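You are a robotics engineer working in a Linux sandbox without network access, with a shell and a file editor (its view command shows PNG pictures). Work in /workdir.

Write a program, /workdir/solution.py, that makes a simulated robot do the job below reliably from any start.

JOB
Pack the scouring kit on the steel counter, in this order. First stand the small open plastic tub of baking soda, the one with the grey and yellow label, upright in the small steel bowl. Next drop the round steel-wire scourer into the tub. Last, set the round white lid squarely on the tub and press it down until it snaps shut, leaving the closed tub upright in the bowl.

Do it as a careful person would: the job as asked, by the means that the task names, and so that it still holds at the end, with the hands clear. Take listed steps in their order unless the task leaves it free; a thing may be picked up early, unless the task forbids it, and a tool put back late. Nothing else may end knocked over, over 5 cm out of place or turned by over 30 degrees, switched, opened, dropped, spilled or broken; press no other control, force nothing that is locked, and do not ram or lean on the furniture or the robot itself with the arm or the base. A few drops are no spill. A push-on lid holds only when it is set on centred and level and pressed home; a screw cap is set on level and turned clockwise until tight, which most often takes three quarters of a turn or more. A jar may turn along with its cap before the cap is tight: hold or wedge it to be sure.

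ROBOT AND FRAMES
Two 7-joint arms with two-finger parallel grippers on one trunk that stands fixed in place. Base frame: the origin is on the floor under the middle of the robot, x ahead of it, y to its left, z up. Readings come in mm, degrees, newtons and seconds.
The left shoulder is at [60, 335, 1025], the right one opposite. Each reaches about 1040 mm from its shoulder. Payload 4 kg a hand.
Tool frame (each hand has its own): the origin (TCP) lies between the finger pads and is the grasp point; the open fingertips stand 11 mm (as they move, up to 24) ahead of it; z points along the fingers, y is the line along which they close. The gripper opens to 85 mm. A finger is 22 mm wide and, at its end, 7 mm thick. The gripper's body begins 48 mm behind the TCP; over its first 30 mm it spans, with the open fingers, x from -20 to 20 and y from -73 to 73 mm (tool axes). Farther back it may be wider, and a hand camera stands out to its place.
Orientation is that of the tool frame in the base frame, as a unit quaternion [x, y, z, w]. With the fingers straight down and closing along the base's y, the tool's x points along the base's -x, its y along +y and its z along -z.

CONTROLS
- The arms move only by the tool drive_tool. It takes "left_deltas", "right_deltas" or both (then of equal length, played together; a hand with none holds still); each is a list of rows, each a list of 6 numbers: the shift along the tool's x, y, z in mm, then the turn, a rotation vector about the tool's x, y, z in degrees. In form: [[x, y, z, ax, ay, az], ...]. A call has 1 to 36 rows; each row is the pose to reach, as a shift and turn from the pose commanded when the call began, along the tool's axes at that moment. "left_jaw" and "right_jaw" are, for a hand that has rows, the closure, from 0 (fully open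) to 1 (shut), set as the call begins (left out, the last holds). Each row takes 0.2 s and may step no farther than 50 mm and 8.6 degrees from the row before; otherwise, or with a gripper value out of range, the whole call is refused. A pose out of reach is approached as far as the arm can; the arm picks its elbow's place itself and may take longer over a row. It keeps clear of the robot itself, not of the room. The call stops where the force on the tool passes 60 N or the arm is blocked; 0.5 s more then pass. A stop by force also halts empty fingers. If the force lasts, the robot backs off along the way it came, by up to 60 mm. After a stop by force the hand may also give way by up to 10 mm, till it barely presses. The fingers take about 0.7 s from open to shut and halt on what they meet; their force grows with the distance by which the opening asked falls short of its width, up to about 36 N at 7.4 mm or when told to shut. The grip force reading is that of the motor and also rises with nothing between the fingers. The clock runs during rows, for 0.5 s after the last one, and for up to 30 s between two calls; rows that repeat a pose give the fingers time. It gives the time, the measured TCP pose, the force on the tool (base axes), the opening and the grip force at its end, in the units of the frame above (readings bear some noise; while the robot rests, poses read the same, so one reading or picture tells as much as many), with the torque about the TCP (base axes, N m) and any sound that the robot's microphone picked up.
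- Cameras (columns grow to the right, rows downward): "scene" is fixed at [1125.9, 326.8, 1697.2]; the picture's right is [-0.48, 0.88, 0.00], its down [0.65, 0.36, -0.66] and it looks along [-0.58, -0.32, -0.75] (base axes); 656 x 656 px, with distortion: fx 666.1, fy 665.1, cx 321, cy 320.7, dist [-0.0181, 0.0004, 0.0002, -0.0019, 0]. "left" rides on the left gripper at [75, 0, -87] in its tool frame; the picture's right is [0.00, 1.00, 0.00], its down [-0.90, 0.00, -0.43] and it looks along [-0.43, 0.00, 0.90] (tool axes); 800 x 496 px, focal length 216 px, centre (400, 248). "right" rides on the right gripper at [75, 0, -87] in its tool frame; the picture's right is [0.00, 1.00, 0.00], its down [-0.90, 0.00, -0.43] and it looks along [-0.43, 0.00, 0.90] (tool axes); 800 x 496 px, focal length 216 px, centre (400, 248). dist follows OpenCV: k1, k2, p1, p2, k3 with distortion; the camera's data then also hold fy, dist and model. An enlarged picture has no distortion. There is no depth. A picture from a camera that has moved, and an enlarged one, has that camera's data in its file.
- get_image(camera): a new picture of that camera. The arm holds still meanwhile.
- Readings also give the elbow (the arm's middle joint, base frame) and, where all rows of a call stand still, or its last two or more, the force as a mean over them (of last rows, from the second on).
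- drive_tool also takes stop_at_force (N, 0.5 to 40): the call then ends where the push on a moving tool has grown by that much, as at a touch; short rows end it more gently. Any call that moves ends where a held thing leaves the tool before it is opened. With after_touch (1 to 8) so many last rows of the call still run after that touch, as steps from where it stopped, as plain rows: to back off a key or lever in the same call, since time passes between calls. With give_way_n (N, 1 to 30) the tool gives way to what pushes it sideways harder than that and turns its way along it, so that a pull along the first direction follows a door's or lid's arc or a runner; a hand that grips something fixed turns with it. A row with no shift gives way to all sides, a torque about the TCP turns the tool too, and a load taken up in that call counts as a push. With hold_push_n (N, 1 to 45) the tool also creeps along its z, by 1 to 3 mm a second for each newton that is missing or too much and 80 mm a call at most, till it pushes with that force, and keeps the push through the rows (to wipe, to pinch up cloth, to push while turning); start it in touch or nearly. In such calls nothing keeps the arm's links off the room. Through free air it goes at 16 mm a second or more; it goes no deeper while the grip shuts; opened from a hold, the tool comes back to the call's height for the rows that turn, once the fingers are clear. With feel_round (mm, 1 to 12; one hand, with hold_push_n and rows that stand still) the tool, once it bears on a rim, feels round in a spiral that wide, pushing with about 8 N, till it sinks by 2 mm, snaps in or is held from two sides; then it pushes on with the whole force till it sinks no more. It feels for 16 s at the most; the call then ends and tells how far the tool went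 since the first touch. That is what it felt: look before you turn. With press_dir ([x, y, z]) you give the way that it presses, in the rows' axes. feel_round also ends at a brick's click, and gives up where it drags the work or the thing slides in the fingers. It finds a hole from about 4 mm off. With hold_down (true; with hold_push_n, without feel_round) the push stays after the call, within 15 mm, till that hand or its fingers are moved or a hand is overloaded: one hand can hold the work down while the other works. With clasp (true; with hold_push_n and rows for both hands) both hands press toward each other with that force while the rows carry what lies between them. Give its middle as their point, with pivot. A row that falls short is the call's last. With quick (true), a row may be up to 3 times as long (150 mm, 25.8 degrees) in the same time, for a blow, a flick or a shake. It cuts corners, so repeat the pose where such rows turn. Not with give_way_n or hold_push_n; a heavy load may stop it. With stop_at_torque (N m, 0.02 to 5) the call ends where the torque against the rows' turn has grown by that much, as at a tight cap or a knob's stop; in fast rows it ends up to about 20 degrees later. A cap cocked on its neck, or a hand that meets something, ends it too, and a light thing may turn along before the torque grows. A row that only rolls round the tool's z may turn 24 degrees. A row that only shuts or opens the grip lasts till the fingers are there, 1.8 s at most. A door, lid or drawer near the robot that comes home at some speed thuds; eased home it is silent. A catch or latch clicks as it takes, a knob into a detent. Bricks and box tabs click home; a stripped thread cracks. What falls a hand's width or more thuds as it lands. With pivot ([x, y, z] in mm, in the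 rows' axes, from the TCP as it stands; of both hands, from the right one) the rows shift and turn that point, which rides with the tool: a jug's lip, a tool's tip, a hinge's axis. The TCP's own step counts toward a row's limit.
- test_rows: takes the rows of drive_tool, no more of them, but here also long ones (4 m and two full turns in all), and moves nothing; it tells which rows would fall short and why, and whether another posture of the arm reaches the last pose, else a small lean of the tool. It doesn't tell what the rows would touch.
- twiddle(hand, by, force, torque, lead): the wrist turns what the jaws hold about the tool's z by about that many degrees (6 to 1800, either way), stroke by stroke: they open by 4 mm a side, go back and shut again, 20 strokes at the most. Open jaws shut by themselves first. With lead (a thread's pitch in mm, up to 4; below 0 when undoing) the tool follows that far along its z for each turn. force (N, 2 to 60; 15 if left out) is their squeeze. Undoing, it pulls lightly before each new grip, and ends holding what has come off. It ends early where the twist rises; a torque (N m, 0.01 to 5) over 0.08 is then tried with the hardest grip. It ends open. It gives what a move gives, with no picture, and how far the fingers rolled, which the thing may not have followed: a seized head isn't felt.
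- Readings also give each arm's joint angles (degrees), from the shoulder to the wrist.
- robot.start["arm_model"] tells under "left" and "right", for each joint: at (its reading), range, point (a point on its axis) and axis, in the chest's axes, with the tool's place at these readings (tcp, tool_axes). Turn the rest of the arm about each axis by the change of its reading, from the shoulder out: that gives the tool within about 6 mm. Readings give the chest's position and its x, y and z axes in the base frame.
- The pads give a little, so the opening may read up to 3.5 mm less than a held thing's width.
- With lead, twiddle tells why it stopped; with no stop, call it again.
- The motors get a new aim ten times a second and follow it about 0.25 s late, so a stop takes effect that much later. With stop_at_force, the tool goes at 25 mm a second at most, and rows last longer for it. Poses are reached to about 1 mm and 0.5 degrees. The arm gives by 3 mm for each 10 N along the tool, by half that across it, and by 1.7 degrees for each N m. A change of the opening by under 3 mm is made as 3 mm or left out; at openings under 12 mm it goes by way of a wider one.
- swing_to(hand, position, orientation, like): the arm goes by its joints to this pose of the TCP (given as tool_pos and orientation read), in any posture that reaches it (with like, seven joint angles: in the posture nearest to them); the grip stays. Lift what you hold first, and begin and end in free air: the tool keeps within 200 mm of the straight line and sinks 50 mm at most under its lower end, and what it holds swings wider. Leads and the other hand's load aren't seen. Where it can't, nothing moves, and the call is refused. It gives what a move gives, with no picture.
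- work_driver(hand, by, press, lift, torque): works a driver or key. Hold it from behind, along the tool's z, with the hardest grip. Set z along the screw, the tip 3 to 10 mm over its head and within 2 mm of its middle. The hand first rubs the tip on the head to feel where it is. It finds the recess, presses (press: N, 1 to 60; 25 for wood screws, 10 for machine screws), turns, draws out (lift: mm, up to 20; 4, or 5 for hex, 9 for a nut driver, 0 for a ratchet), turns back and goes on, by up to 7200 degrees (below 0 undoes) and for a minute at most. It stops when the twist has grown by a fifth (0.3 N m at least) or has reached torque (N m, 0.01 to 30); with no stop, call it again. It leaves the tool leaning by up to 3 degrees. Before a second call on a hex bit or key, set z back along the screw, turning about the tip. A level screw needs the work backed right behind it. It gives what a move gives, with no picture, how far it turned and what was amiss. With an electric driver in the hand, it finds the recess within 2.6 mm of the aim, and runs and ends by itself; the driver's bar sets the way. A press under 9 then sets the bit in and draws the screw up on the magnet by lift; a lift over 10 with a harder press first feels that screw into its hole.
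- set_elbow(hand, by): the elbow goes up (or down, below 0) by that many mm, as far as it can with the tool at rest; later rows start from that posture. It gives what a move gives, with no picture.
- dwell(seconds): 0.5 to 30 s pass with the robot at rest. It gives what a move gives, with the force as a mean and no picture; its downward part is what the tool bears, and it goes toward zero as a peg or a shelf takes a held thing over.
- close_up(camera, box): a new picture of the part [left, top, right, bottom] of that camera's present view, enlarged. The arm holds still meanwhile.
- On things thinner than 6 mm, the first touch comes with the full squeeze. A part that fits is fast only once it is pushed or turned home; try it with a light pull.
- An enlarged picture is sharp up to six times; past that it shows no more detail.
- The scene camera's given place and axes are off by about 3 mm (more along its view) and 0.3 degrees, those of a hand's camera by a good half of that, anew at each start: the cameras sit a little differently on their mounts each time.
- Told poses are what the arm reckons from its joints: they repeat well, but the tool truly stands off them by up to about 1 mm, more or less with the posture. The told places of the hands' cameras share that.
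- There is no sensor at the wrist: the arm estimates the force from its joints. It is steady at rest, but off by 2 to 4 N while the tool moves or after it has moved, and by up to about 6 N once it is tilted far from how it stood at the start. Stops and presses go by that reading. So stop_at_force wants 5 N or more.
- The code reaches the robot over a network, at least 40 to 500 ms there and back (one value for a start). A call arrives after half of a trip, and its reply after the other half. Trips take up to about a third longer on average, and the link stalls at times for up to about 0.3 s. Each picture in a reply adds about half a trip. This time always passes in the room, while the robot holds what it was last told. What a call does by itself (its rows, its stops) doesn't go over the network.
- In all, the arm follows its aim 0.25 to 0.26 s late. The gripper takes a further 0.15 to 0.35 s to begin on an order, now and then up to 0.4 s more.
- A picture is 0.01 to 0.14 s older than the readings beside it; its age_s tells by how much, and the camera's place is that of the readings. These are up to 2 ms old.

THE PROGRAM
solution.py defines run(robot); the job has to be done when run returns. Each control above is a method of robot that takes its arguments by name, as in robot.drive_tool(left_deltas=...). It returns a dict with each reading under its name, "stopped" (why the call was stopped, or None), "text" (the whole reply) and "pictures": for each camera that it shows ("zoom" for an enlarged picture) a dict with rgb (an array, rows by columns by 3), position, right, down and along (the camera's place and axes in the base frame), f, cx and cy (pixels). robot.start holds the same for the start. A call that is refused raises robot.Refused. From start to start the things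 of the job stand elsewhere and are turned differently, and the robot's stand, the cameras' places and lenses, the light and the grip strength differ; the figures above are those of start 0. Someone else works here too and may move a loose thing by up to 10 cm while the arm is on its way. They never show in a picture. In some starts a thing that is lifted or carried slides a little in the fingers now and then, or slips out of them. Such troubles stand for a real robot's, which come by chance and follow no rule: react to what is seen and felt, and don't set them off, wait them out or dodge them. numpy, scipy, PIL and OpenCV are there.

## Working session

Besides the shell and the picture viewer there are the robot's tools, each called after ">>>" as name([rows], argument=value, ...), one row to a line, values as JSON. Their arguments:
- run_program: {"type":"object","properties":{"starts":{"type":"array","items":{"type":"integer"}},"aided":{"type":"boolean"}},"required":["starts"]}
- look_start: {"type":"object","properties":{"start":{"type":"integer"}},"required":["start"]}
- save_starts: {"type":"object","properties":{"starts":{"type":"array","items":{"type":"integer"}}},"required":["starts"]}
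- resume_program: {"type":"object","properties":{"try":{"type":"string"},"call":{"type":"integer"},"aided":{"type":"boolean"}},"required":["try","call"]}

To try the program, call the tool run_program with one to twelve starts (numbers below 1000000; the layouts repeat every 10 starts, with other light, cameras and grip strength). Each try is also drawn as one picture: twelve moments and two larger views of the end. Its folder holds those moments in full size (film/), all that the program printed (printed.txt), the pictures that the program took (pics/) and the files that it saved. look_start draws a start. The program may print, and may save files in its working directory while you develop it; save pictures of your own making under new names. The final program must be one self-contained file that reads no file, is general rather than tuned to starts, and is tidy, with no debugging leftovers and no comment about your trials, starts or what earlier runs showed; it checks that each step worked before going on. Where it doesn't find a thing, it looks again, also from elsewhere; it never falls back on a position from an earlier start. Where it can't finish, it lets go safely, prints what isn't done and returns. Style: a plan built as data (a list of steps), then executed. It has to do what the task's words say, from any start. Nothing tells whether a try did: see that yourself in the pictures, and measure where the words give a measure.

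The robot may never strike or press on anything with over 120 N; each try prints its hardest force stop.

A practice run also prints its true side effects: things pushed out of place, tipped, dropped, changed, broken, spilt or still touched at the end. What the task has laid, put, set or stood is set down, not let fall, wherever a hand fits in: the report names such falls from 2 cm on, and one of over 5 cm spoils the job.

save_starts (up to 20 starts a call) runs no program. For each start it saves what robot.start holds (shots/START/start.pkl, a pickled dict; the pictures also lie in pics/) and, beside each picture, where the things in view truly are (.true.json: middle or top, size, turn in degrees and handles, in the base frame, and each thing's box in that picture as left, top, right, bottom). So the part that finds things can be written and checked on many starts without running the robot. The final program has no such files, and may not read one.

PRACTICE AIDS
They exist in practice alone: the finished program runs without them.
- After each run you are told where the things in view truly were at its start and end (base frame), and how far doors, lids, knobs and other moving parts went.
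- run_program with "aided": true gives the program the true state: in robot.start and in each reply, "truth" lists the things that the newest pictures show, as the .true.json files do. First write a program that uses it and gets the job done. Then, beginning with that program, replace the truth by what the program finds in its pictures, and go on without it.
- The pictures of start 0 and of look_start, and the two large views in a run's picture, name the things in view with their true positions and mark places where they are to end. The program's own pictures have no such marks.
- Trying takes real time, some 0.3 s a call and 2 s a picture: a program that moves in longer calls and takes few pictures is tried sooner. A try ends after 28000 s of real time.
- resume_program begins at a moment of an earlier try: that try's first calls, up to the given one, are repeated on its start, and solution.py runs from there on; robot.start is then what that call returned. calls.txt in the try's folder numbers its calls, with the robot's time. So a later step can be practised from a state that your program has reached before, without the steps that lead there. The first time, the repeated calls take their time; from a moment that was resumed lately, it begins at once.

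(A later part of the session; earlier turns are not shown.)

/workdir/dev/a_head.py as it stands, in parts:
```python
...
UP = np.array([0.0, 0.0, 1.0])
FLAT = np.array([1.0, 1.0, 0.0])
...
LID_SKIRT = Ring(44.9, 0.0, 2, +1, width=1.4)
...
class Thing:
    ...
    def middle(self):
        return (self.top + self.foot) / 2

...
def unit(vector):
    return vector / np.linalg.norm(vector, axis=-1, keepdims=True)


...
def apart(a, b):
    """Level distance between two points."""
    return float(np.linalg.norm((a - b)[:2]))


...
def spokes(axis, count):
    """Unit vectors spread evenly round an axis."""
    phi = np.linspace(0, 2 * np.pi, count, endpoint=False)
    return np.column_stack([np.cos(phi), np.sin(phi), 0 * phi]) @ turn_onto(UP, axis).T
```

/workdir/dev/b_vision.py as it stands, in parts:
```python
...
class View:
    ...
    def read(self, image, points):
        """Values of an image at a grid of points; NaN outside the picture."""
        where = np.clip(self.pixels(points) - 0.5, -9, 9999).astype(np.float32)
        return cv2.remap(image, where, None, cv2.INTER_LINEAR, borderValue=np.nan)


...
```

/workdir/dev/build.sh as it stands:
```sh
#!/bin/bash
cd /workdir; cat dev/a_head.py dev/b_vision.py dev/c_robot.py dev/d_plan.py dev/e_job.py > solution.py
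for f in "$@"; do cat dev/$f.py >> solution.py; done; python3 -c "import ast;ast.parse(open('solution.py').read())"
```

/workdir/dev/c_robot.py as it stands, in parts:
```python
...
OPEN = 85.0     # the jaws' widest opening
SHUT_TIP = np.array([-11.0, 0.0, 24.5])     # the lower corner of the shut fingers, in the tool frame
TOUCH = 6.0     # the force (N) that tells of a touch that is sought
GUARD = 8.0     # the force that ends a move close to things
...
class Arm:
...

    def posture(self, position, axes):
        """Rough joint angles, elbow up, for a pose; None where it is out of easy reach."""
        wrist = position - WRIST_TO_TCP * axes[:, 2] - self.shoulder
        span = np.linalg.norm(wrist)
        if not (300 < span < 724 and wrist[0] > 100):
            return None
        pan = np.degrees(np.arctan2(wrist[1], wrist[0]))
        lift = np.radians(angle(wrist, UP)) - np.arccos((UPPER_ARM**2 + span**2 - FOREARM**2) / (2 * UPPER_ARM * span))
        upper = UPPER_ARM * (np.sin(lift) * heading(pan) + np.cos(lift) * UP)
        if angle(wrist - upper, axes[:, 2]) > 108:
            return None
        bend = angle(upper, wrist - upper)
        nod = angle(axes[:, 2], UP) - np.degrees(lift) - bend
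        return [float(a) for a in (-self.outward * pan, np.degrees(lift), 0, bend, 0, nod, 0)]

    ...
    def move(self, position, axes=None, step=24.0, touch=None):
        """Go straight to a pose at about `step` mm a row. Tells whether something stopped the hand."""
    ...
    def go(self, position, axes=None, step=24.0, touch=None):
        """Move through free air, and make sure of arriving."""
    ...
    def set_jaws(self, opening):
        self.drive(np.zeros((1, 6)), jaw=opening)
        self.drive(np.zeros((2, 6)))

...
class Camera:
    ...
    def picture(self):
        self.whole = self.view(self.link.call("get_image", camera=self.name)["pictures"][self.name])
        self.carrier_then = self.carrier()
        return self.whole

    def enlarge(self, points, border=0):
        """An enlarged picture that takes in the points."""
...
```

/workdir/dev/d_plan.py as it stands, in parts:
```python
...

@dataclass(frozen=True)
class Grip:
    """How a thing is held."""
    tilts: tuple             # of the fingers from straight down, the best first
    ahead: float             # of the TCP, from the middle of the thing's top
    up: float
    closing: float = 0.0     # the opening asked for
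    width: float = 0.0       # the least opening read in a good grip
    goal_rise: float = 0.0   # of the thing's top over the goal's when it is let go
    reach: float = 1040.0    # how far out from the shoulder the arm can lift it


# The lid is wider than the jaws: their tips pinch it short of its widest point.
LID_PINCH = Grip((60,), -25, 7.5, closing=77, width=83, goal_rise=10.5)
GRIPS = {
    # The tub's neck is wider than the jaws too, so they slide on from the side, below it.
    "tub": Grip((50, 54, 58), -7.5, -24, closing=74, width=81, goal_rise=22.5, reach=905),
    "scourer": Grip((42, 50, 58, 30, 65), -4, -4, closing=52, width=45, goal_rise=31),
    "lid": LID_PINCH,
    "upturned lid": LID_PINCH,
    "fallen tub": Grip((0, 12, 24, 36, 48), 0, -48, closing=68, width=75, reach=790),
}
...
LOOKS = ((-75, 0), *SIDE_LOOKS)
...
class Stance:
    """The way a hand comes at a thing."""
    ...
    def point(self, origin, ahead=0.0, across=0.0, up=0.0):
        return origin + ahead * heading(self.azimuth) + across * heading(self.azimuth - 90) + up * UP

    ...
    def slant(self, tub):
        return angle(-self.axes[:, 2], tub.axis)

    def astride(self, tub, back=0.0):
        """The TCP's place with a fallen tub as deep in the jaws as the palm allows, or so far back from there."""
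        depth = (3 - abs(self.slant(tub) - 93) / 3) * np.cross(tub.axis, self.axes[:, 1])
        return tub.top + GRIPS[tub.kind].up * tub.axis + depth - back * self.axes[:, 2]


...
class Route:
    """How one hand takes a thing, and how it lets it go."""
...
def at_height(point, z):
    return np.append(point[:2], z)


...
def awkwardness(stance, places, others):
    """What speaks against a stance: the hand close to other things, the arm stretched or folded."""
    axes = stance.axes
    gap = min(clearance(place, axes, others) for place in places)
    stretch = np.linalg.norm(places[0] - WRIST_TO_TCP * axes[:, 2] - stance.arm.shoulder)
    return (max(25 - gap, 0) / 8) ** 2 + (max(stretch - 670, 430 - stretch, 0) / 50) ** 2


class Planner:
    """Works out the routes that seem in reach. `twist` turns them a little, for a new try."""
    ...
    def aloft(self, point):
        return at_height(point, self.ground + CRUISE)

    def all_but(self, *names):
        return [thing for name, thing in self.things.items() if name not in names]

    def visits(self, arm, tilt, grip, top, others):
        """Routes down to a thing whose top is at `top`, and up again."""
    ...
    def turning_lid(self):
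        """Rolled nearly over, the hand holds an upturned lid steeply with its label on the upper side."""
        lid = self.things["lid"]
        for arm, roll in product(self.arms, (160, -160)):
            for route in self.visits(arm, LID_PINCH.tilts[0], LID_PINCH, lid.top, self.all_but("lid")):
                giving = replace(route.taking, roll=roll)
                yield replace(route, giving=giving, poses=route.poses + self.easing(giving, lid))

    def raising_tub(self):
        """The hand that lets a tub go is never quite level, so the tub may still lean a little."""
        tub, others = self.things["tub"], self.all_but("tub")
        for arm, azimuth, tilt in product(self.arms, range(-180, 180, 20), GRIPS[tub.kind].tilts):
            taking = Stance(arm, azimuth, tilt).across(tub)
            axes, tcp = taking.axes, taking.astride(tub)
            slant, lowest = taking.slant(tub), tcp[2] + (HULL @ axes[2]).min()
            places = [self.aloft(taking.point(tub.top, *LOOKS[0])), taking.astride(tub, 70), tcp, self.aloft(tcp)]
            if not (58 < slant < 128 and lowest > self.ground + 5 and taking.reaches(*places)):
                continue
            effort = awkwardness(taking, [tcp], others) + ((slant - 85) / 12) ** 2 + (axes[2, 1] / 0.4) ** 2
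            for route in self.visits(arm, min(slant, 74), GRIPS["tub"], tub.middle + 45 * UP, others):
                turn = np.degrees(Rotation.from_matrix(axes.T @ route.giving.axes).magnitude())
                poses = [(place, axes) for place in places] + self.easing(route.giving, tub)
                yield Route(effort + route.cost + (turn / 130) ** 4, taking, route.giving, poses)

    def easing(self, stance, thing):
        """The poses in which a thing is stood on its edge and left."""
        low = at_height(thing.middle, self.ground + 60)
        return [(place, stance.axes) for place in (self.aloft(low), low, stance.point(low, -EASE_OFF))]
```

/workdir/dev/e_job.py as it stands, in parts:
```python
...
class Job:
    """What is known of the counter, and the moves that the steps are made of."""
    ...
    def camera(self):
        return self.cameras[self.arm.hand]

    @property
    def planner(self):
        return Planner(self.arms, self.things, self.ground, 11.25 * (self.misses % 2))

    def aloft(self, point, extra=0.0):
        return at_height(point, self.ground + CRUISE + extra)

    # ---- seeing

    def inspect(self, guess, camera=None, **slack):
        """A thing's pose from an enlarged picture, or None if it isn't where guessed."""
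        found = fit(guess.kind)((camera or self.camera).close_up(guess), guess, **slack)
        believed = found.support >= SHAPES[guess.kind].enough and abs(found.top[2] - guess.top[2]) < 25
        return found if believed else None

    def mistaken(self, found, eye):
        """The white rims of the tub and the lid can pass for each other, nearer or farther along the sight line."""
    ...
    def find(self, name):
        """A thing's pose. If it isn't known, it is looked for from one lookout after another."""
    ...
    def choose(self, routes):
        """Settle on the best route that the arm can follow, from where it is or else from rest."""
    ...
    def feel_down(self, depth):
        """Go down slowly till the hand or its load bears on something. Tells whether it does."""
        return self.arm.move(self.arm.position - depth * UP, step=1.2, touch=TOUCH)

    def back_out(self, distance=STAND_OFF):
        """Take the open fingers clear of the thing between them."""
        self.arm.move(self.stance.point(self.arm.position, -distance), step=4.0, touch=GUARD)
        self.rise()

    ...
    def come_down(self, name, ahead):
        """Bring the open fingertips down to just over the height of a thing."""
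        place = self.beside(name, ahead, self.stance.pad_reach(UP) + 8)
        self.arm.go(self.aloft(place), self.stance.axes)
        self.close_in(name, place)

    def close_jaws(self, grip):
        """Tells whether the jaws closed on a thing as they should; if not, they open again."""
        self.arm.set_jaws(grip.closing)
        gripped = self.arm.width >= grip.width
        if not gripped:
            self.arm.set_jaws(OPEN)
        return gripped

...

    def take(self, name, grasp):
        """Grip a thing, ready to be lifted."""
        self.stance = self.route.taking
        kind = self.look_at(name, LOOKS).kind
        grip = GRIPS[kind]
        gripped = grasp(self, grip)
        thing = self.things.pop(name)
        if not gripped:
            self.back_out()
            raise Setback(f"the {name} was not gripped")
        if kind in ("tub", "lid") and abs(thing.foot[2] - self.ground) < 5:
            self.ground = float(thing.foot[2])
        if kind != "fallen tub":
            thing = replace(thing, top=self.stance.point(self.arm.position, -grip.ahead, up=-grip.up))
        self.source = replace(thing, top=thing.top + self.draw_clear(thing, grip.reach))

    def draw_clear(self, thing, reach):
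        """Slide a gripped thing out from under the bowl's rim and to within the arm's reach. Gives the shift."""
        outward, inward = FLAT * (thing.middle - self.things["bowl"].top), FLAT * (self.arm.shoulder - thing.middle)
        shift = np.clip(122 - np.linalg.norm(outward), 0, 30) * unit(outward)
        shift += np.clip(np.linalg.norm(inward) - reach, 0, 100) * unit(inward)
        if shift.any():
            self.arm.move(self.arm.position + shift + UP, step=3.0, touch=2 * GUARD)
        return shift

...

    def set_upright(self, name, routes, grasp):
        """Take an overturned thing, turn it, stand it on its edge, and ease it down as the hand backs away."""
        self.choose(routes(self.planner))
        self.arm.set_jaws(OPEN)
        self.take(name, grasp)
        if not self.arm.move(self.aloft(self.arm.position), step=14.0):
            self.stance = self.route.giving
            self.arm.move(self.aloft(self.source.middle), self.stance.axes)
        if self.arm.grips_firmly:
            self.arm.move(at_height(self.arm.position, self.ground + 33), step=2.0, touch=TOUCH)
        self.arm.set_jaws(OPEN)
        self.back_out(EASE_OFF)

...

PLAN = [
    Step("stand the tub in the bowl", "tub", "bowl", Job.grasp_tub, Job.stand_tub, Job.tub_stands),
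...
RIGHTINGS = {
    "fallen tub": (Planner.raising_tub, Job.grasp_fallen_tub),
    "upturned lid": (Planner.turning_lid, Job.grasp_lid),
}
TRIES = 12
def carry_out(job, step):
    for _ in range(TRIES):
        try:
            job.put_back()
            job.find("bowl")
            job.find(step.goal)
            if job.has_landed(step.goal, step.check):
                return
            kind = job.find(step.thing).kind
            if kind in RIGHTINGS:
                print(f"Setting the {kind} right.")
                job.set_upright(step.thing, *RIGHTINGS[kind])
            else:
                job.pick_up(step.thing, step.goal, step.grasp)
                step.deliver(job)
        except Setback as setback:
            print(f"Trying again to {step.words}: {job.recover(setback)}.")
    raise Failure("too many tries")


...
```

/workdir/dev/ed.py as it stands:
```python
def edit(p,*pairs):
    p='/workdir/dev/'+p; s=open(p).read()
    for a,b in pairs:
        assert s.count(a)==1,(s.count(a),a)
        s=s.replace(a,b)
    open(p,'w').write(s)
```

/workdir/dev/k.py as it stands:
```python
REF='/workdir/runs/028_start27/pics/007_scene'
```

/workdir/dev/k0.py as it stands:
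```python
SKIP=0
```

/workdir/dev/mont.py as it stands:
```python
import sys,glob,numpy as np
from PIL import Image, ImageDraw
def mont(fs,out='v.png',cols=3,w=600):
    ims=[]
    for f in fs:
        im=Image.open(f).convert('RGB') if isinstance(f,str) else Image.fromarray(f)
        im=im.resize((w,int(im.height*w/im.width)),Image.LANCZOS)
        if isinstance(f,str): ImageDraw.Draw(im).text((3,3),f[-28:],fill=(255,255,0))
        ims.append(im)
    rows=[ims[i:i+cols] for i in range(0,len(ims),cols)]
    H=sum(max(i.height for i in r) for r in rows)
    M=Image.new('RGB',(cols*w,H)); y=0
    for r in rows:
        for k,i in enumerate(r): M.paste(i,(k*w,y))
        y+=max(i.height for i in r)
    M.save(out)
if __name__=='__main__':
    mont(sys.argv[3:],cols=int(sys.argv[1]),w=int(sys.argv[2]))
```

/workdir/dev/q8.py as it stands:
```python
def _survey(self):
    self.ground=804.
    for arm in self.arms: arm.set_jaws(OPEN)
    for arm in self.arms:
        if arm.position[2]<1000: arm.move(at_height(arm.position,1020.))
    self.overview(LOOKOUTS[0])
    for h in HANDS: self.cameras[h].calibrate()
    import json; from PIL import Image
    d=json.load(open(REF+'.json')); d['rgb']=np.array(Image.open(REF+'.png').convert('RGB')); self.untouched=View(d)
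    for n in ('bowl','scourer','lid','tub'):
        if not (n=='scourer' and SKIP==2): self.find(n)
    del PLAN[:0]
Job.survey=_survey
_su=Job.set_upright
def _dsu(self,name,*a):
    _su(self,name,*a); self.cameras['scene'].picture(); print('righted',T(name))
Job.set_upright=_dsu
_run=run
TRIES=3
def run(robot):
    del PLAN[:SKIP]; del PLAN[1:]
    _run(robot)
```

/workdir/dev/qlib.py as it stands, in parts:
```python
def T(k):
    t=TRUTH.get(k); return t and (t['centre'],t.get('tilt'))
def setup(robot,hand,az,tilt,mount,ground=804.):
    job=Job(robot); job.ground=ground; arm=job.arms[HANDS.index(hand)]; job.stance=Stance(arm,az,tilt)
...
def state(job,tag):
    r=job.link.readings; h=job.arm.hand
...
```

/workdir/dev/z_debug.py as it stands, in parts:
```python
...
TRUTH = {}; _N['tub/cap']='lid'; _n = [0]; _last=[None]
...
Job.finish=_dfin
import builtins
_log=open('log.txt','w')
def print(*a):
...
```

```bash
cd /workdir && python3 - <<'E'
s=open('/workdir/dev/q8.py').read()
s=s.replace("""    for n in ('bowl','scourer','lid','tub'):
        if not (n=='scourer' and SKIP==2): self.find(n)""","""    for n in (('bowl','scourer','lid','tub') if SKIP==0 else ('bowl','tub')): self.find(n)""")
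open('/workdir/dev/q8.py','w').write(s)
E
echo "REF='/workdir/runs/026_start27/pics/007_scene'" > dev/k.py; dev/build.sh z_debug qlib k k2 q8; python3 dev/t17.py | tail -6 | cut -c1-260
```

```text
(620, 0) ['l-100/0>-56/74 c1.3', 'r-40/0>56/74 c1.2', 'r0/0>56/74 c1.3', 'r-60/0>56/74 c1.5', 'l60/0>-56/74 c2.3', 'l60/0>-56/74 c1.5', 'l-120/0>-56/74 c1.3', 'l-100/0>-56/74 c1.2'] 7
(700, -100) ['r-20/0>-11/74 c1.3', 'r-20/0>34/74 c1.3', 'r0/12>34/74 c1.5', 'r40/12>56/74 c1.9', 'r80/12>56/74 c2.5', 'l-40/24>-34/74 c1.9', 'l0/24>-34/74 c1.6', 'r40/12>-11/74 c1.4'] 3
(780, 0) ['l-40/24>-34/74 c3.4', 'l-40/24>-11/74 c1.7', 'r0/24>34/74 c1.7', 'r40/24>34/74 c1.9', 'r40/24>34/68 c4.4', 'l-40/24>-34/74 c1.9', 'l0/24>-34/74 c1.7', 'r40/24>11/74 c1.7'] 2
(850, 0) ['l-40/36>-34/74 c7.0', 'r0/36>34/74 c6.5', 'l-40/36>-11/64 c5.5', 'r0/36>34/62 c6.2', 'r40/36>34/60 c7.5', 'l0/36>-34/62 c6.2', 'r40/36>11/64 c5.5', 'l0/36>-34/74 c6.5'] 1
(900, -50) [None, None, None, None, None, None, None, None] 1
(820, 200) ['l-40/24>-11/74 c3.2', 'l-40/24>-11/74 c1.4', 'l0/24>-11/74 c1.6', 'l20/24>11/74 c2.8', 'l-40/24>-34/68 c4.6', 'l-40/24>-11/74 c1.9', 'l0/24>-11/74 c1.4', 'l20/24>-11/74 c1.9'] 1
```

>>> resume_program(try="026_start27", call=100, aided=true)

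```text
start 27: the program ran to its end; ended at 454 s after 173 calls; force stops 0; side effects: none; picture: runs/043_start27/film.png
truly, at the start (base frame, mm): baking soda tub middle [827.0, -165.0, 847.0], turned 49.0 degrees; small steel bowl middle [798.0, 170.0, 839.0], turned -80.0 degrees; steel scourer middle [741.0, -327.0, 822.0], turned -34.0 degrees; lid middle [624.0, 300.0, 809.0], turned -90.0 degrees
truly, at the end (base frame, mm): baking soda tub middle [807.0, 138.0, 853.0], turned 70.0 degrees; small steel bowl middle [807.0, 138.0, 839.0], turned -75.0 degrees; steel scourer middle [806.0, 139.0, 869.0]
Setting the upturned lid right.
pinch 77.2 0.2 -151.0 -33.75
pinch 77.2 0.1 -150.0 -33.75
Trying again to snap the lid onto the tub: the lid was not gripped.
Setting the upturned lid right.
pinch 77.2 0.0 -151.0 -22.5
pinch 77.5 1.8 -151.0 -22.5
Trying again to snap the lid onto the tub: the lid was not gripped.
Setting the upturned lid right.
pinch 77.5 2.4 -156.0 -56.25
pinch 77.2 0.9 -158.0 -56.25
Trying again to snap the lid onto the tub: the lid was not gripped.
Not done (too many tries): snap the lid onto the tub
END snap False ('tub', [807.0, 138.0, 853.0], 1) ('bowl', [807.0, 138.0, 839.0], 0) ('lid', [772.0, 217.0, 809.0], 180)
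```

```bash
cd /workdir; grep -vE "see lid 0\.[0-5]|see upturned lid 0\.[0-3]" runs/043_start27/log.txt | cut -c1-150 | sed -n 3,40p; ls runs/043_start27/pics | grep png | sed -n '28,50p' | tr '\n' ' '
```

```text
   [16] see bowl 0.88 [788.3 170.6 842.4] lean [-0. -0.] err [-3.7  0.6  3.4] tilt 0 
   [20] see tub 1.00 [788.4 170.5 856.6] lean [-0.1  0. ] err [-3.6  0.5  3.6] tilt 1 
   [37] see upturned lid 1.00 [779.2 206.6 827.1] lean [-0. -0.]
   [39] see upturned lid 1.00 [710.5 265.8 810.6] lean [-0. -0.]
Setting the upturned lid right.
 [42] route left [-33.8  60.    0. ] [-33.8  60.  160. ] cost 0.7 ground 804.0
   [46] see upturned lid 1.00 [710.9 265.5 810.2] lean [-0. -0.]
   [49] see upturned lid 0.97 [710.6 266.  809. ] lean [-0. -0.]
   [51] see upturned lid 0.95 [710.9 266.1 809.4] lean [-0.  -0.1]
   [53] stop [694.3, 277.7, 821.5] F [1.7, -0.8, 1.4] w 72.5 0.0 the held thing left the tool; the comman 
pinch 77.2 0.2 -151.0 -33.75
pinch 77.2 0.1 -150.0 -33.75
Trying again to snap the lid onto the tub: the lid was not gripped.
   [87] see upturned lid 1.00 [779.2 206.6 827.2] lean [-0. -0.] err [ 48.2 -46.4  18.2] tilt 180 
   [89] see upturned lid 0.86 [730.4 252.9 811.3] lean [-0. -0.] err [-0.6 -0.1  2.3] tilt 180 
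Setting the upturned lid right.
 [92] route left [-22.5  60.    0. ] [-22.5  60.  160. ] cost 0.8 ground 804.0
   [96] see upturned lid 0.80 [731.2 251.8 810.2] lean [-0. -0.] err [ 0.2 -1.2  1.2] tilt 180 
   [99] see upturned lid 0.79 [731.  252.5 809.2] lean [-0. -0.] err [-0.  -0.5  0.2] tilt 180 
   [101] see upturned lid 0.81 [731.4 252.6 809.4] lean [-0.  -0.1] err [ 0.4 -0.4  0.4] tilt 180 
pinch 77.2 0.0 -151.0 -22.5
pinch 77.5 1.8 -151.0 -22.5
Trying again to snap the lid onto the tub: the lid was not gripped.
   [137] see upturned lid 1.00 [780.  204.8 826.7] lean [-0. -0.] err [ 27.  -40.2  17.7] tilt 180 
   [142] see upturned lid 0.73 [751.  244.6 813. ] lean [-0. -0.] err [-2.  -0.4  4. ] tilt 180 
Setting the upturned lid right.
 [145] route left [-56.2  60.    0. ] [-56.2  60.  160. ] cost 2.0 ground 804.0
   [149] see upturned lid 0.73 [752.4 245.3 814.2] lean [-0. -0.] err [-0.6  0.3  5.2] tilt 180 
   [152] see upturned lid 0.79 [752.6 245.2 811.7] lean [-0. -0.] err [-0.4  0.2  2.7] tilt 180 
   [154] see upturned lid 0.77 [752.3 245.  811.3] lean [-0.1 -0. ] err [-0.7  0.   2.3] tilt 180 
pinch 77.5 2.4 -156.0 -56.25
   [163] stop [745.9, 253.6, 820.8] F [0.5, -1.5, 1.2] w 77.2 0.1 the held thing left the tool; the comman 
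pinch 77.2 0.9 -158.0 -56.25
Trying again to snap the lid onto the tub: the lid was not gripped.
Not done (too many tries): snap the lid onto the tub
END snap False ('tub', [807.0, 138.0, 853.0], 1) ('bowl', [807.0, 138.0, 839.0], 0) ('lid', [772.0, 217.0, 809.0], 180)
161_zoom.png 162_zoom.png 163_zoom.png 164_zoom.png 165_zoom.png 166_zoom.png 175_zoom.png 178_zoom.png 180_zoom.png 203_left.png 204_right.png 205_scene.png 206_zoom.png 207_zoom.png 208_zoom.png 209_zoom.png 210_zoom.png 211_zoom.png 212_zoom.png 213_zoom.png 214_zoom.png 215_zoom.png 216_zoom.png 
```

```bash
cd /workdir && P=runs/043_start27/pics; python3 dev/mont.py 3 520 $P/175_zoom.png $P/180_zoom.png runs/043_start27/film/11*.png; sed -n 142,152p runs/043_start27/calls.txt | tr '\n' ';'
```

```text
142 240.1 s test_rows;143 241.1 s drive_tool;144 242.4 s drive_tool;145 247.2 s drive_tool;146 247.6 s close_up;147 249.0 s drive_tool;148 255.1 s drive_tool;149 255.5 s close_up;150 257.8 s drive_tool;151 258.1 s close_up;152 262.1 s drive_tool;
```

View /workdir/v.png

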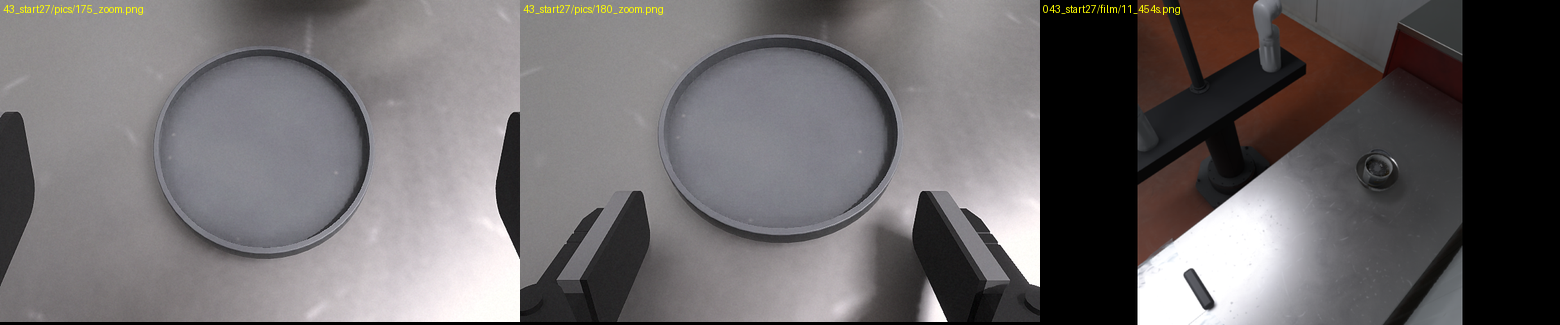

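```bash
cd /workdir && python3 - <<'E'
import sys; sys.path.insert(0,'dev')
from ed import edit
edit('c_robot.py',
('''    def posture(self, position, axes):''','''    def inward(self, point, reach):
        """The level shift that brings a point to within some reach of the shoulder."""
        return np.clip(apart(point, self.shoulder) - reach, 0, 100) * unit(FLAT * (self.shoulder - point))

    def posture(self, position, axes):'''))
edit('d_plan.py',
('''    reach: float = 1040.0    # how far out from the shoulder the arm can lift it
''','''    reach: float = 1040.0    # how far out from the shoulder it can be lifted
'''),
('''# The lid is wider than the jaws: their tips pinch it short of its widest point.
LID_PINCH = Grip((60,), -25, 7.5, closing=77, width=83, goal_rise=10.5)
GRIPS = {
    # The tub's neck is wider than the jaws too, so they slide on from the side, below it.
''','''GRIPS = {
    # The tub's neck is wider than the jaws, so they slide on from the side, below it.
'''),
('''    "lid": LID_PINCH,
    "upturned lid": LID_PINCH,
''','''    # The lid is wider still: the fingertips pinch it short of its widest point.
    "lid": Grip((60,), -25, 7.5, closing=77, width=83, goal_rise=10.5),
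    "upturned lid": Grip((62,), -16, 15),
'''),
('Grip((0, 12, 24, 36, 48), 0, -48','Grip((0, 10, 20, 28, 35, 42), 0, -48'),
('depth = (3 - abs(self.slant(tub) - 93) / 3)','depth = (3 - abs(self.slant(tub) - 96) / 2.7)'),
('''        """Rolled nearly over, the hand holds an upturned lid steeply with its label on the upper side."""
        lid = self.things["lid"]
        for arm, roll in product(self.arms, (160, -160)):
            for route in self.visits(arm, LID_PINCH.tilts[0], LID_PINCH, lid.top, self.all_but("lid")):
                giving = replace(route.taking, roll=roll)
                yield replace(route, giving=giving, poses=route.poses + self.easing(giving, lid))
''','''        """Held by one side of its skirt and rolled under the hand, the lid comes to lean with its label up."""
        lid, others = self.things["lid"], self.all_but("lid")
        grip = GRIPS[lid.kind]
        for arm, side in product(self.arms, (1, -1)):
            for route in self.visits(arm, grip.tilts[0], grip, lid.top, others):
                pinch = route.taking.point(lid.top, grip.ahead, -side * LID_SKIRT.radius, grip.up)
                giving = replace(route.taking, tilt=76, roll=128 * side)
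                yield Route(route.cost + awkwardness(route.taking, [pinch], others), route.taking, giving,
                            route.poses + self.easing(giving, lid))
'''),
('''            places = [self.aloft(taking.point(tub.top, *LOOKS[0])), taking.astride(tub, 70), tcp, self.aloft(tcp)]
            if not (58 < slant''','''            places = [self.aloft(taking.point(tub.top, *LOOKS[0])), taking.astride(tub, 70), tcp,
                      self.aloft(tcp + arm.inward(tcp, grip.reach))]
            if not (62 < slant'''),
('''        for arm, azimuth, tilt in product(self.arms, range(-180, 180, 20), GRIPS[tub.kind].tilts):''','''        grip = GRIPS[tub.kind]
        for arm, azimuth, tilt in product(self.arms, range(-180, 180, 20), grip.tilts):'''))
edit('e_job.py',
('''        outward, inward = FLAT * (thing.middle - self.things["bowl"].top), FLAT * (self.arm.shoulder - thing.middle)
        shift = np.clip(122 - np.linalg.norm(outward), 0, 30) * unit(outward)
        shift += np.clip(np.linalg.norm(inward) - reach, 0, 100) * unit(inward)
''','''        outward = FLAT * (thing.middle - self.things["bowl"].top)
        shift = np.clip(122 - np.linalg.norm(outward), 0, 30) * unit(outward) + self.arm.inward(thing.middle, reach)
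'''),
('''    def take(self, name, grasp):''','''    def grasp_upturned_lid(self, grip):
        """Pinch the skirt, with one fingertip just clear of the lid's floor."""
        self.come_down("lid", grip.ahead)
        skirt = self.stance.point(self.things["lid"].top, across=-np.sign(self.route.giving.roll) * LID_SKIRT.radius)
        self.arm.go(skirt + 6 * UP - self.stance.axes @ SHUT_TIP, self.stance.axes, step=6.0, touch=GUARD)
        self.arm.set_jaws(22)
        self.feel_down(16)
        self.arm.move(self.arm.position + 1.5 * UP)
        return self.close_jaws(grip)

    def take(self, name, grasp):'''),
('''        if kind != "fallen tub":
''','''        if kind == name:
'''),
('''    def set_upright(self, name, routes, grasp):
        """Take an overturned thing, turn it, stand it on its edge, and ease it down as the hand backs away."""
        self.choose(routes(self.planner))
        self.arm.set_jaws(OPEN)
        self.take(name, grasp)
''','''    def set_upright(self, name, righting):
        """Take an overturned thing, turn it, stand it on its edge, and ease it down as the hand backs away."""
        self.choose(righting.routes(self.planner))
        self.arm.set_jaws(OPEN)
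        self.take(name, righting.grasp)
'''),
('''self.ground + 33), step=2.0, touch=TOUCH)
        self.arm.set_jaws(OPEN)''','''self.ground + righting.height), step=2.0, touch=TOUCH)
        self.arm.set_jaws(righting.opening)'''),
('''PLAN = [''','''@dataclass(frozen=True)
class Righting:
    """How a thing is set right that has slipped out of the hand and overturned."""
    routes: callable
    grasp: callable
    height: float        # of the TCP over the counter when the thing is let go, at the least
    opening: float       # of the jaws then


PLAN = ['''),
('''    "fallen tub": (Planner.raising_tub, Job.grasp_fallen_tub),
    "upturned lid": (Planner.turning_lid, Job.grasp_lid),
''','''    "fallen tub": Righting(Planner.raising_tub, Job.grasp_fallen_tub, 33, OPEN),
    "upturned lid": Righting(Planner.turning_lid, Job.grasp_upturned_lid, 79, 22),
'''),
('job.set_upright(step.thing, *RIGHTINGS[kind])','job.set_upright(step.thing, RIGHTINGS[kind])'))
E
sed -i 's/^TRIES=3/TRIES=4/' dev/q8.py; dev/build.sh z_debug qlib k k2 q8; python3 dev/t17.py | tail -7 | cut -c1-230
```

```text
['l-34/50>-11/50 c0.6', 'l-34/42>-11/42 c1.0', 'r34/60>34/60 c1.6', 'l-11/40>-11/40 c3.4', 'r56/60>56/76 c0.6']
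(620, 0) ['l-100/0>-56/74 c1.3', 'r-40/0>56/74 c1.2', 'r0/0>56/74 c1.3', 'r-60/0>56/74 c1.5', 'l-80/10>-56/74 c2.3', 'l60/0>-56/74 c1.5', 'l-120/0>-56/74 c1.3', 'l-100/0>-56/74 c1.2'] 8
(700, -100) ['r-20/0>-11/74 c1.3', 'r-20/0>34/74 c1.3', 'r0/10>34/74 c1.5', 'r40/10>56/74 c1.8', 'r80/10>56/74 c2.5', 'l-40/20>-34/74 c1.6', 'r0/10>-11/74 c1.6', 'r40/10>-11/74 c1.4'] 4
(780, 0) ['l-60/28>-34/74 c3.1', 'l-40/28>-34/74 c2.0', 'r20/20>34/74 c1.8', 'r40/28>34/74 c2.1', 'r60/28>34/73 c4.0', 'l-40/28>-34/74 c2.1', 'l-20/20>-34/74 c1.8', 'r40/28>34/74 c2.0'] 2
(850, 0) ['l-20/28>-34/74 c6.5', 'r20/28>34/74 c6.2', 'l-20/28>-11/74 c3.5', 'r20/28>34/74 c3.7', None, 'l-20/28>-34/74 c3.7', 'r20/28>11/74 c3.5', 'l-20/28>-34/74 c6.2'] 1
(900, -50) ['r20/35>11/74 c9.1', 'r0/35>11/74 c6.9', None, 'r20/35>34/73 c4.5', None, None, None, 'r0/35>11/74 c7.0'] 1
(820, 200) ['l-40/20>-11/74 c2.4', 'l-40/20>-11/74 c1.2', 'l0/20>-11/74 c1.4', 'l0/20>11/72 c3.1', 'l-20/20>-34/67 c4.7', 'l-20/20>-11/74 c2.0', 'l0/20>-11/74 c1.1', 'l20/20>-11/74 c1.5'] 2
```

>>> resume_program(try="026_start27", call=100, aided=true)

```text
start 27: the program ran to its end; ended at 585 s after 206 calls; force stops 0; side effects: none; picture: runs/044_start27/film.png
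truly, at the start (base frame, mm): baking soda tub middle [827.0, -165.0, 847.0], turned 49.0 degrees; small steel bowl middle [798.0, 170.0, 839.0], turned -80.0 degrees; steel scourer middle [741.0, -327.0, 822.0], turned -34.0 degrees; lid middle [624.0, 300.0, 809.0], turned -90.0 degrees
truly, at the end (base frame, mm): baking soda tub middle [792.0, 170.0, 853.0], turned 66.0 degrees; small steel bowl middle [792.0, 170.0, 839.0], turned -80.0 degrees; steel scourer middle [791.0, 170.0, 870.0]
Setting the upturned lid right.
righted ([748.0, 293.0, 809.0], 180)
Setting the upturned lid right.
righted ([747.0, 299.0, 809.0], 180)
Setting the upturned lid right.
righted ([822.0, 318.0, 809.0], 180)
Setting the upturned lid right.
righted ([798.0, 358.0, 809.0], 0)
Not done (too many tries): snap the lid onto the tub
END snap False ('tub', [792.0, 170.0, 853.0], 1) ('bowl', [792.0, 170.0, 839.0], 0) ('lid', [798.0, 358.0, 809.0], 0)
```

```bash
cd /workdir && grep -vE "see lid 0\.[0-5]|see upturned lid 0\.[0-3]" runs/044_start27/log.txt | cut -c1-150 | sed -n 5,52p
```

```text
   [36] see upturned lid 1.00 [710.8 266.4 810.9] lean [-0. -0.]
Setting the upturned lid right.
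 [39] route left [-33.8  62.    0. ] [-33.8  76.  128. ] cost 0.7 ground 804.0
   [43] see upturned lid 1.00 [711.4 265.6 810. ] lean [-0. -0.]
   [46] see upturned lid 0.77 [710.9 266.  809.4] lean [-0. -0.]
  3.1 22.5 -160.0 -33.75
righted ([748.0, 293.0, 809.0], 180)
   [82] see upturned lid 1.00 [747.2 292.8 811.2] lean [-0. -0.] err [-0.8 -0.2  2.2] tilt 180 
Setting the upturned lid right.
 [85] route left [-33.8  62.    0. ] [-33.8  76.  128. ] cost 0.8 ground 804.0
   [89] see upturned lid 1.00 [748.2 292.7 809.6] lean [-0. -0.] err [ 0.2 -0.3  0.6] tilt 180 
   [92] see upturned lid 0.76 [748.3 292.7 809. ] lean [-0. -0.] err [ 0.3 -0.3  0. ] tilt 180 
  4.0 23.1 101.0 -33.75
   [102] stop [759.2, 339.0, 912.1] F [-0.1, -2.1, 1.0] w 0.0 21.9 the held thing left the tool; the comman 
righted ([747.0, 299.0, 809.0], 180)
   [127] see upturned lid 1.00 [746.5 298.8 811.2] lean [-0. -0.] err [-0.5 -0.2  2.2] tilt 180 
Setting the upturned lid right.
 [130] route left [-11.2  62.    0. ] [-11.2  76.  128. ] cost 0.4 ground 804.0
   [134] see upturned lid 1.00 [746.9 298.8 810. ] lean [-0. -0.] err [-0.1 -0.2  1. ] tilt 180 
   [137] see upturned lid 0.86 [746.9 299.1 809.5] lean [-0. -0.] err [-0.1  0.1  0.5] tilt 180 
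   [141] stop [739.7, 346.7, 828.3] F [0.4, -2.3, 2.8] w 22.3 0.0 the force on the tool changed by as much 
  3.1 22.2 92.0 -11.25
righted ([822.0, 318.0, 809.0], 180)
   [174] see upturned lid 1.00 [779.2 206.6 827.1] lean [-0. -0.] err [ -42.8 -111.4   18.1] tilt 180 
   [176] see upturned lid 1.00 [821.1 318.2 811.5] lean [-0. -0.] err [-0.9  0.2  2.5] tilt 180 
Setting the upturned lid right.
 [179] route left [-33.8  62.    0. ] [-33.8  76.  128. ] cost 0.9 ground 804.0
   [183] see upturned lid 1.00 [821.3 318.3 809.7] lean [-0. -0.] err [-0.7  0.3  0.7] tilt 180 
   [186] see upturned lid 0.74 [822.  317.9 809.2] lean [-0. -0.] err [-0.  -0.1  0.2] tilt 180 
  2.8 21.9 68.0 -33.75
righted ([798.0, 358.0, 809.0], 0)
Not done (too many tries): snap the lid onto the tub
END snap False ('tub', [792.0, 170.0, 853.0], 1) ('bowl', [792.0, 170.0, 839.0], 0) ('lid', [798.0, 358.0, 809.0], 0)
```

```bash
cd /workdir; sed -n '146,162p' runs/044_start27/calls.txt | tr '\n' ';'; cat > dev/q9.py <<'E'
def run(robot):
    job=setup(robot,'left',-33.75,62,[75.3,-1.2,-87.7]); arm=job.arm
    def shot(tag):
        job.camera.picture(); job.cameras['scene'].picture(); job.cameras['scene'].enlarge(arm.position+130*spokes(UP,8))
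        state(job,tag); print('lid',T('lid'))
    shot('pinched')
    arm.move(job.aloft(arm.position),step=14.); shot('up')
    job.stance=Stance(arm,-33.75,76,128)
    arm.move(np.array([711,266,969.]),job.stance.axes); shot('rolled')
    arm.move(at_height(arm.position,804+79),step=2.,touch=TOUCH); shot('down')
    arm.set_jaws(22); shot('open')
    job.back_out(70); shot('out')
E
dev/build.sh z_debug qlib q9
```

```text
146 253.0 s close_up;147 256.8 s drive_tool;148 258.7 s drive_tool;149 260.0 s drive_tool;150 263.6 s drive_tool;151 264.7 s drive_tool;152 266.4 s drive_tool;153 267.7 s drive_tool;154 268.8 s drive_tool;155 270.0 s drive_tool;156 273.1 s drive_tool;157 285.0 s drive_tool;158 293.0 s drive_tool;159 294.6 s drive_tool;160 295.9 s drive_tool;161 300.3 s drive_tool;162 302.6 s drive_tool;
```

>>> resume_program(try="044_start27", call=155, aided=true)

```text
start 27: the program ran to its end; ended at 313 s after 26 calls; force stops 0; side effects: none; picture: runs/045_start27/film.png
truly, at the start (base frame, mm): baking soda tub middle [827.0, -165.0, 847.0], turned 49.0 degrees; small steel bowl middle [798.0, 170.0, 839.0], turned -80.0 degrees; steel scourer middle [741.0, -327.0, 822.0], turned -34.0 degrees; lid middle [624.0, 300.0, 809.0], turned -90.0 degrees
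truly, at the end (base frame, mm): baking soda tub middle [792.0, 170.0, 853.0], turned 66.0 degrees; small steel bowl middle [792.0, 170.0, 839.0], turned -80.0 degrees; steel scourer middle [791.0, 170.0, 870.0]; lid middle [665.0, 320.0, 809.0], turned 44.0 degrees
pinched [723.3 311.4 828.8] F [-0.8, -0.8, 5.5] w 3.1 23.1 [] | None
lid ([711.0, 266.0, 809.0], 180)
up [723.2 311.1 967.3] F [0.5, -2.1, 0.3] w 3.1 21.8 [] | None
lid ([711.0, 266.0, 947.0], 180)
rolled [711.5 266.2 968. ] F [-0.5, -1.4, 0.1] w 3.1 22.7 [] | None
lid ([744.0, 288.0, 934.0], 66)
down [711.2 266.6 882.8] F [0.2, -2.0, 0.0] w 3.1 22.4 [] | None
lid ([744.0, 288.0, 849.0], 66)
open [711.2 266.6 883. ] F [0.4, -1.6, -0.1] w 22.0 0.0 [] | None
lid ([739.0, 291.0, 848.0], 63)
out [652.9 305.6 968.6] F [0.1, -1.1, 0.4] w 22.0 0.0 [] | None
lid ([665.0, 320.0, 809.0], 0)
```

```bash
cd /workdir; python3 - <<'E'
import sys; sys.path.insert(0,'dev')
from ed import edit
edit('e_job.py',
('''        self.source = replace(thing, top=thing.top + self.draw_clear(thing, grip.reach))

    def draw_clear(self, thing, reach):
        """Slide a gripped thing out from under the bowl's rim and to within the arm's reach. Gives the shift."""
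        outward = FLAT * (thing.middle - self.things["bowl"].top)
        shift = np.clip(122 - np.linalg.norm(outward), 0, 30) * unit(outward) + self.arm.inward(thing.middle, reach)
        if shift.any():
            self.arm.move(self.arm.position + shift + UP, step=3.0, touch=2 * GUARD)
        return shift
''','''        shift = self.off_bowl(thing.middle, 122) + self.arm.inward(thing.middle, grip.reach)
        if shift.any():
            self.arm.move(self.arm.position + shift + UP, step=3.0, touch=2 * GUARD)
        self.source = replace(thing, top=thing.top + shift)
'''),
('''        """Grip a thing, ready to be lifted."""''','''        """Grip a thing, and slide it out from under the bowl's rim and to where the arm can lift it."""'''),
('''    # ---- seeing
''','''    def off_bowl(self, point, distance):
        """The level shift that takes a point to at least some distance from the bowl's middle."""
        outward = FLAT * (point - self.things["bowl"].top)
        return np.clip(distance - np.linalg.norm(outward), 0, 60) * unit(outward)

    # ---- seeing
'''),
('''            self.arm.move(self.aloft(self.source.middle), self.stance.axes)
''','''            spot = self.stance.point(self.source.middle, righting.drag)
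            self.arm.move(self.aloft(spot + self.off_bowl(spot, 150)), self.stance.axes)
'''),
('''    opening: float       # of the jaws then
''','''    opening: float       # of the jaws then
    drag: float          # how far the thing follows the hand as that backs away
'''),
('Job.grasp_fallen_tub, 33, OPEN)','Job.grasp_fallen_tub, height=33, opening=OPEN, drag=0)'),
('Job.grasp_upturned_lid, 79, 22)','Job.grasp_upturned_lid, height=79, opening=22, drag=45)'))
s=open('/workdir/dev/z_debug.py').read()
s=s.replace("import builtins","""_su=Job.set_upright
def _dsu(self,name,*a):
    _su(self,name,*a); self.cameras['scene'].picture(); print('righted',TRUTH[name]['centre'],TRUTH[name].get('tilt'))
Job.set_upright=_dsu
_rec=Job.recover
def _drec(self,s):
    r=_rec(self,s); self.cameras['scene'].picture()
    if 'slipped' in str(r): print(f'[{_n[0]}] after slip',self.parting,*[(k,TRUTH[k]['centre'],TRUTH[k].get('tilt')) for k in str(r).split()[1:2] if k in TRUTH])
    return r
Job.recover=_drec
import builtins""")
open('/workdir/dev/z_debug.py','w').write(s)
s=open('/workdir/dev/q8.py').read()
a=s.index('_su=Job'); b=s.index('_run=run'); open('/workdir/dev/q8.py','w').write(s[:a]+s[b:])
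E
dev/build.sh z_debug
```

```text
(no output)
```

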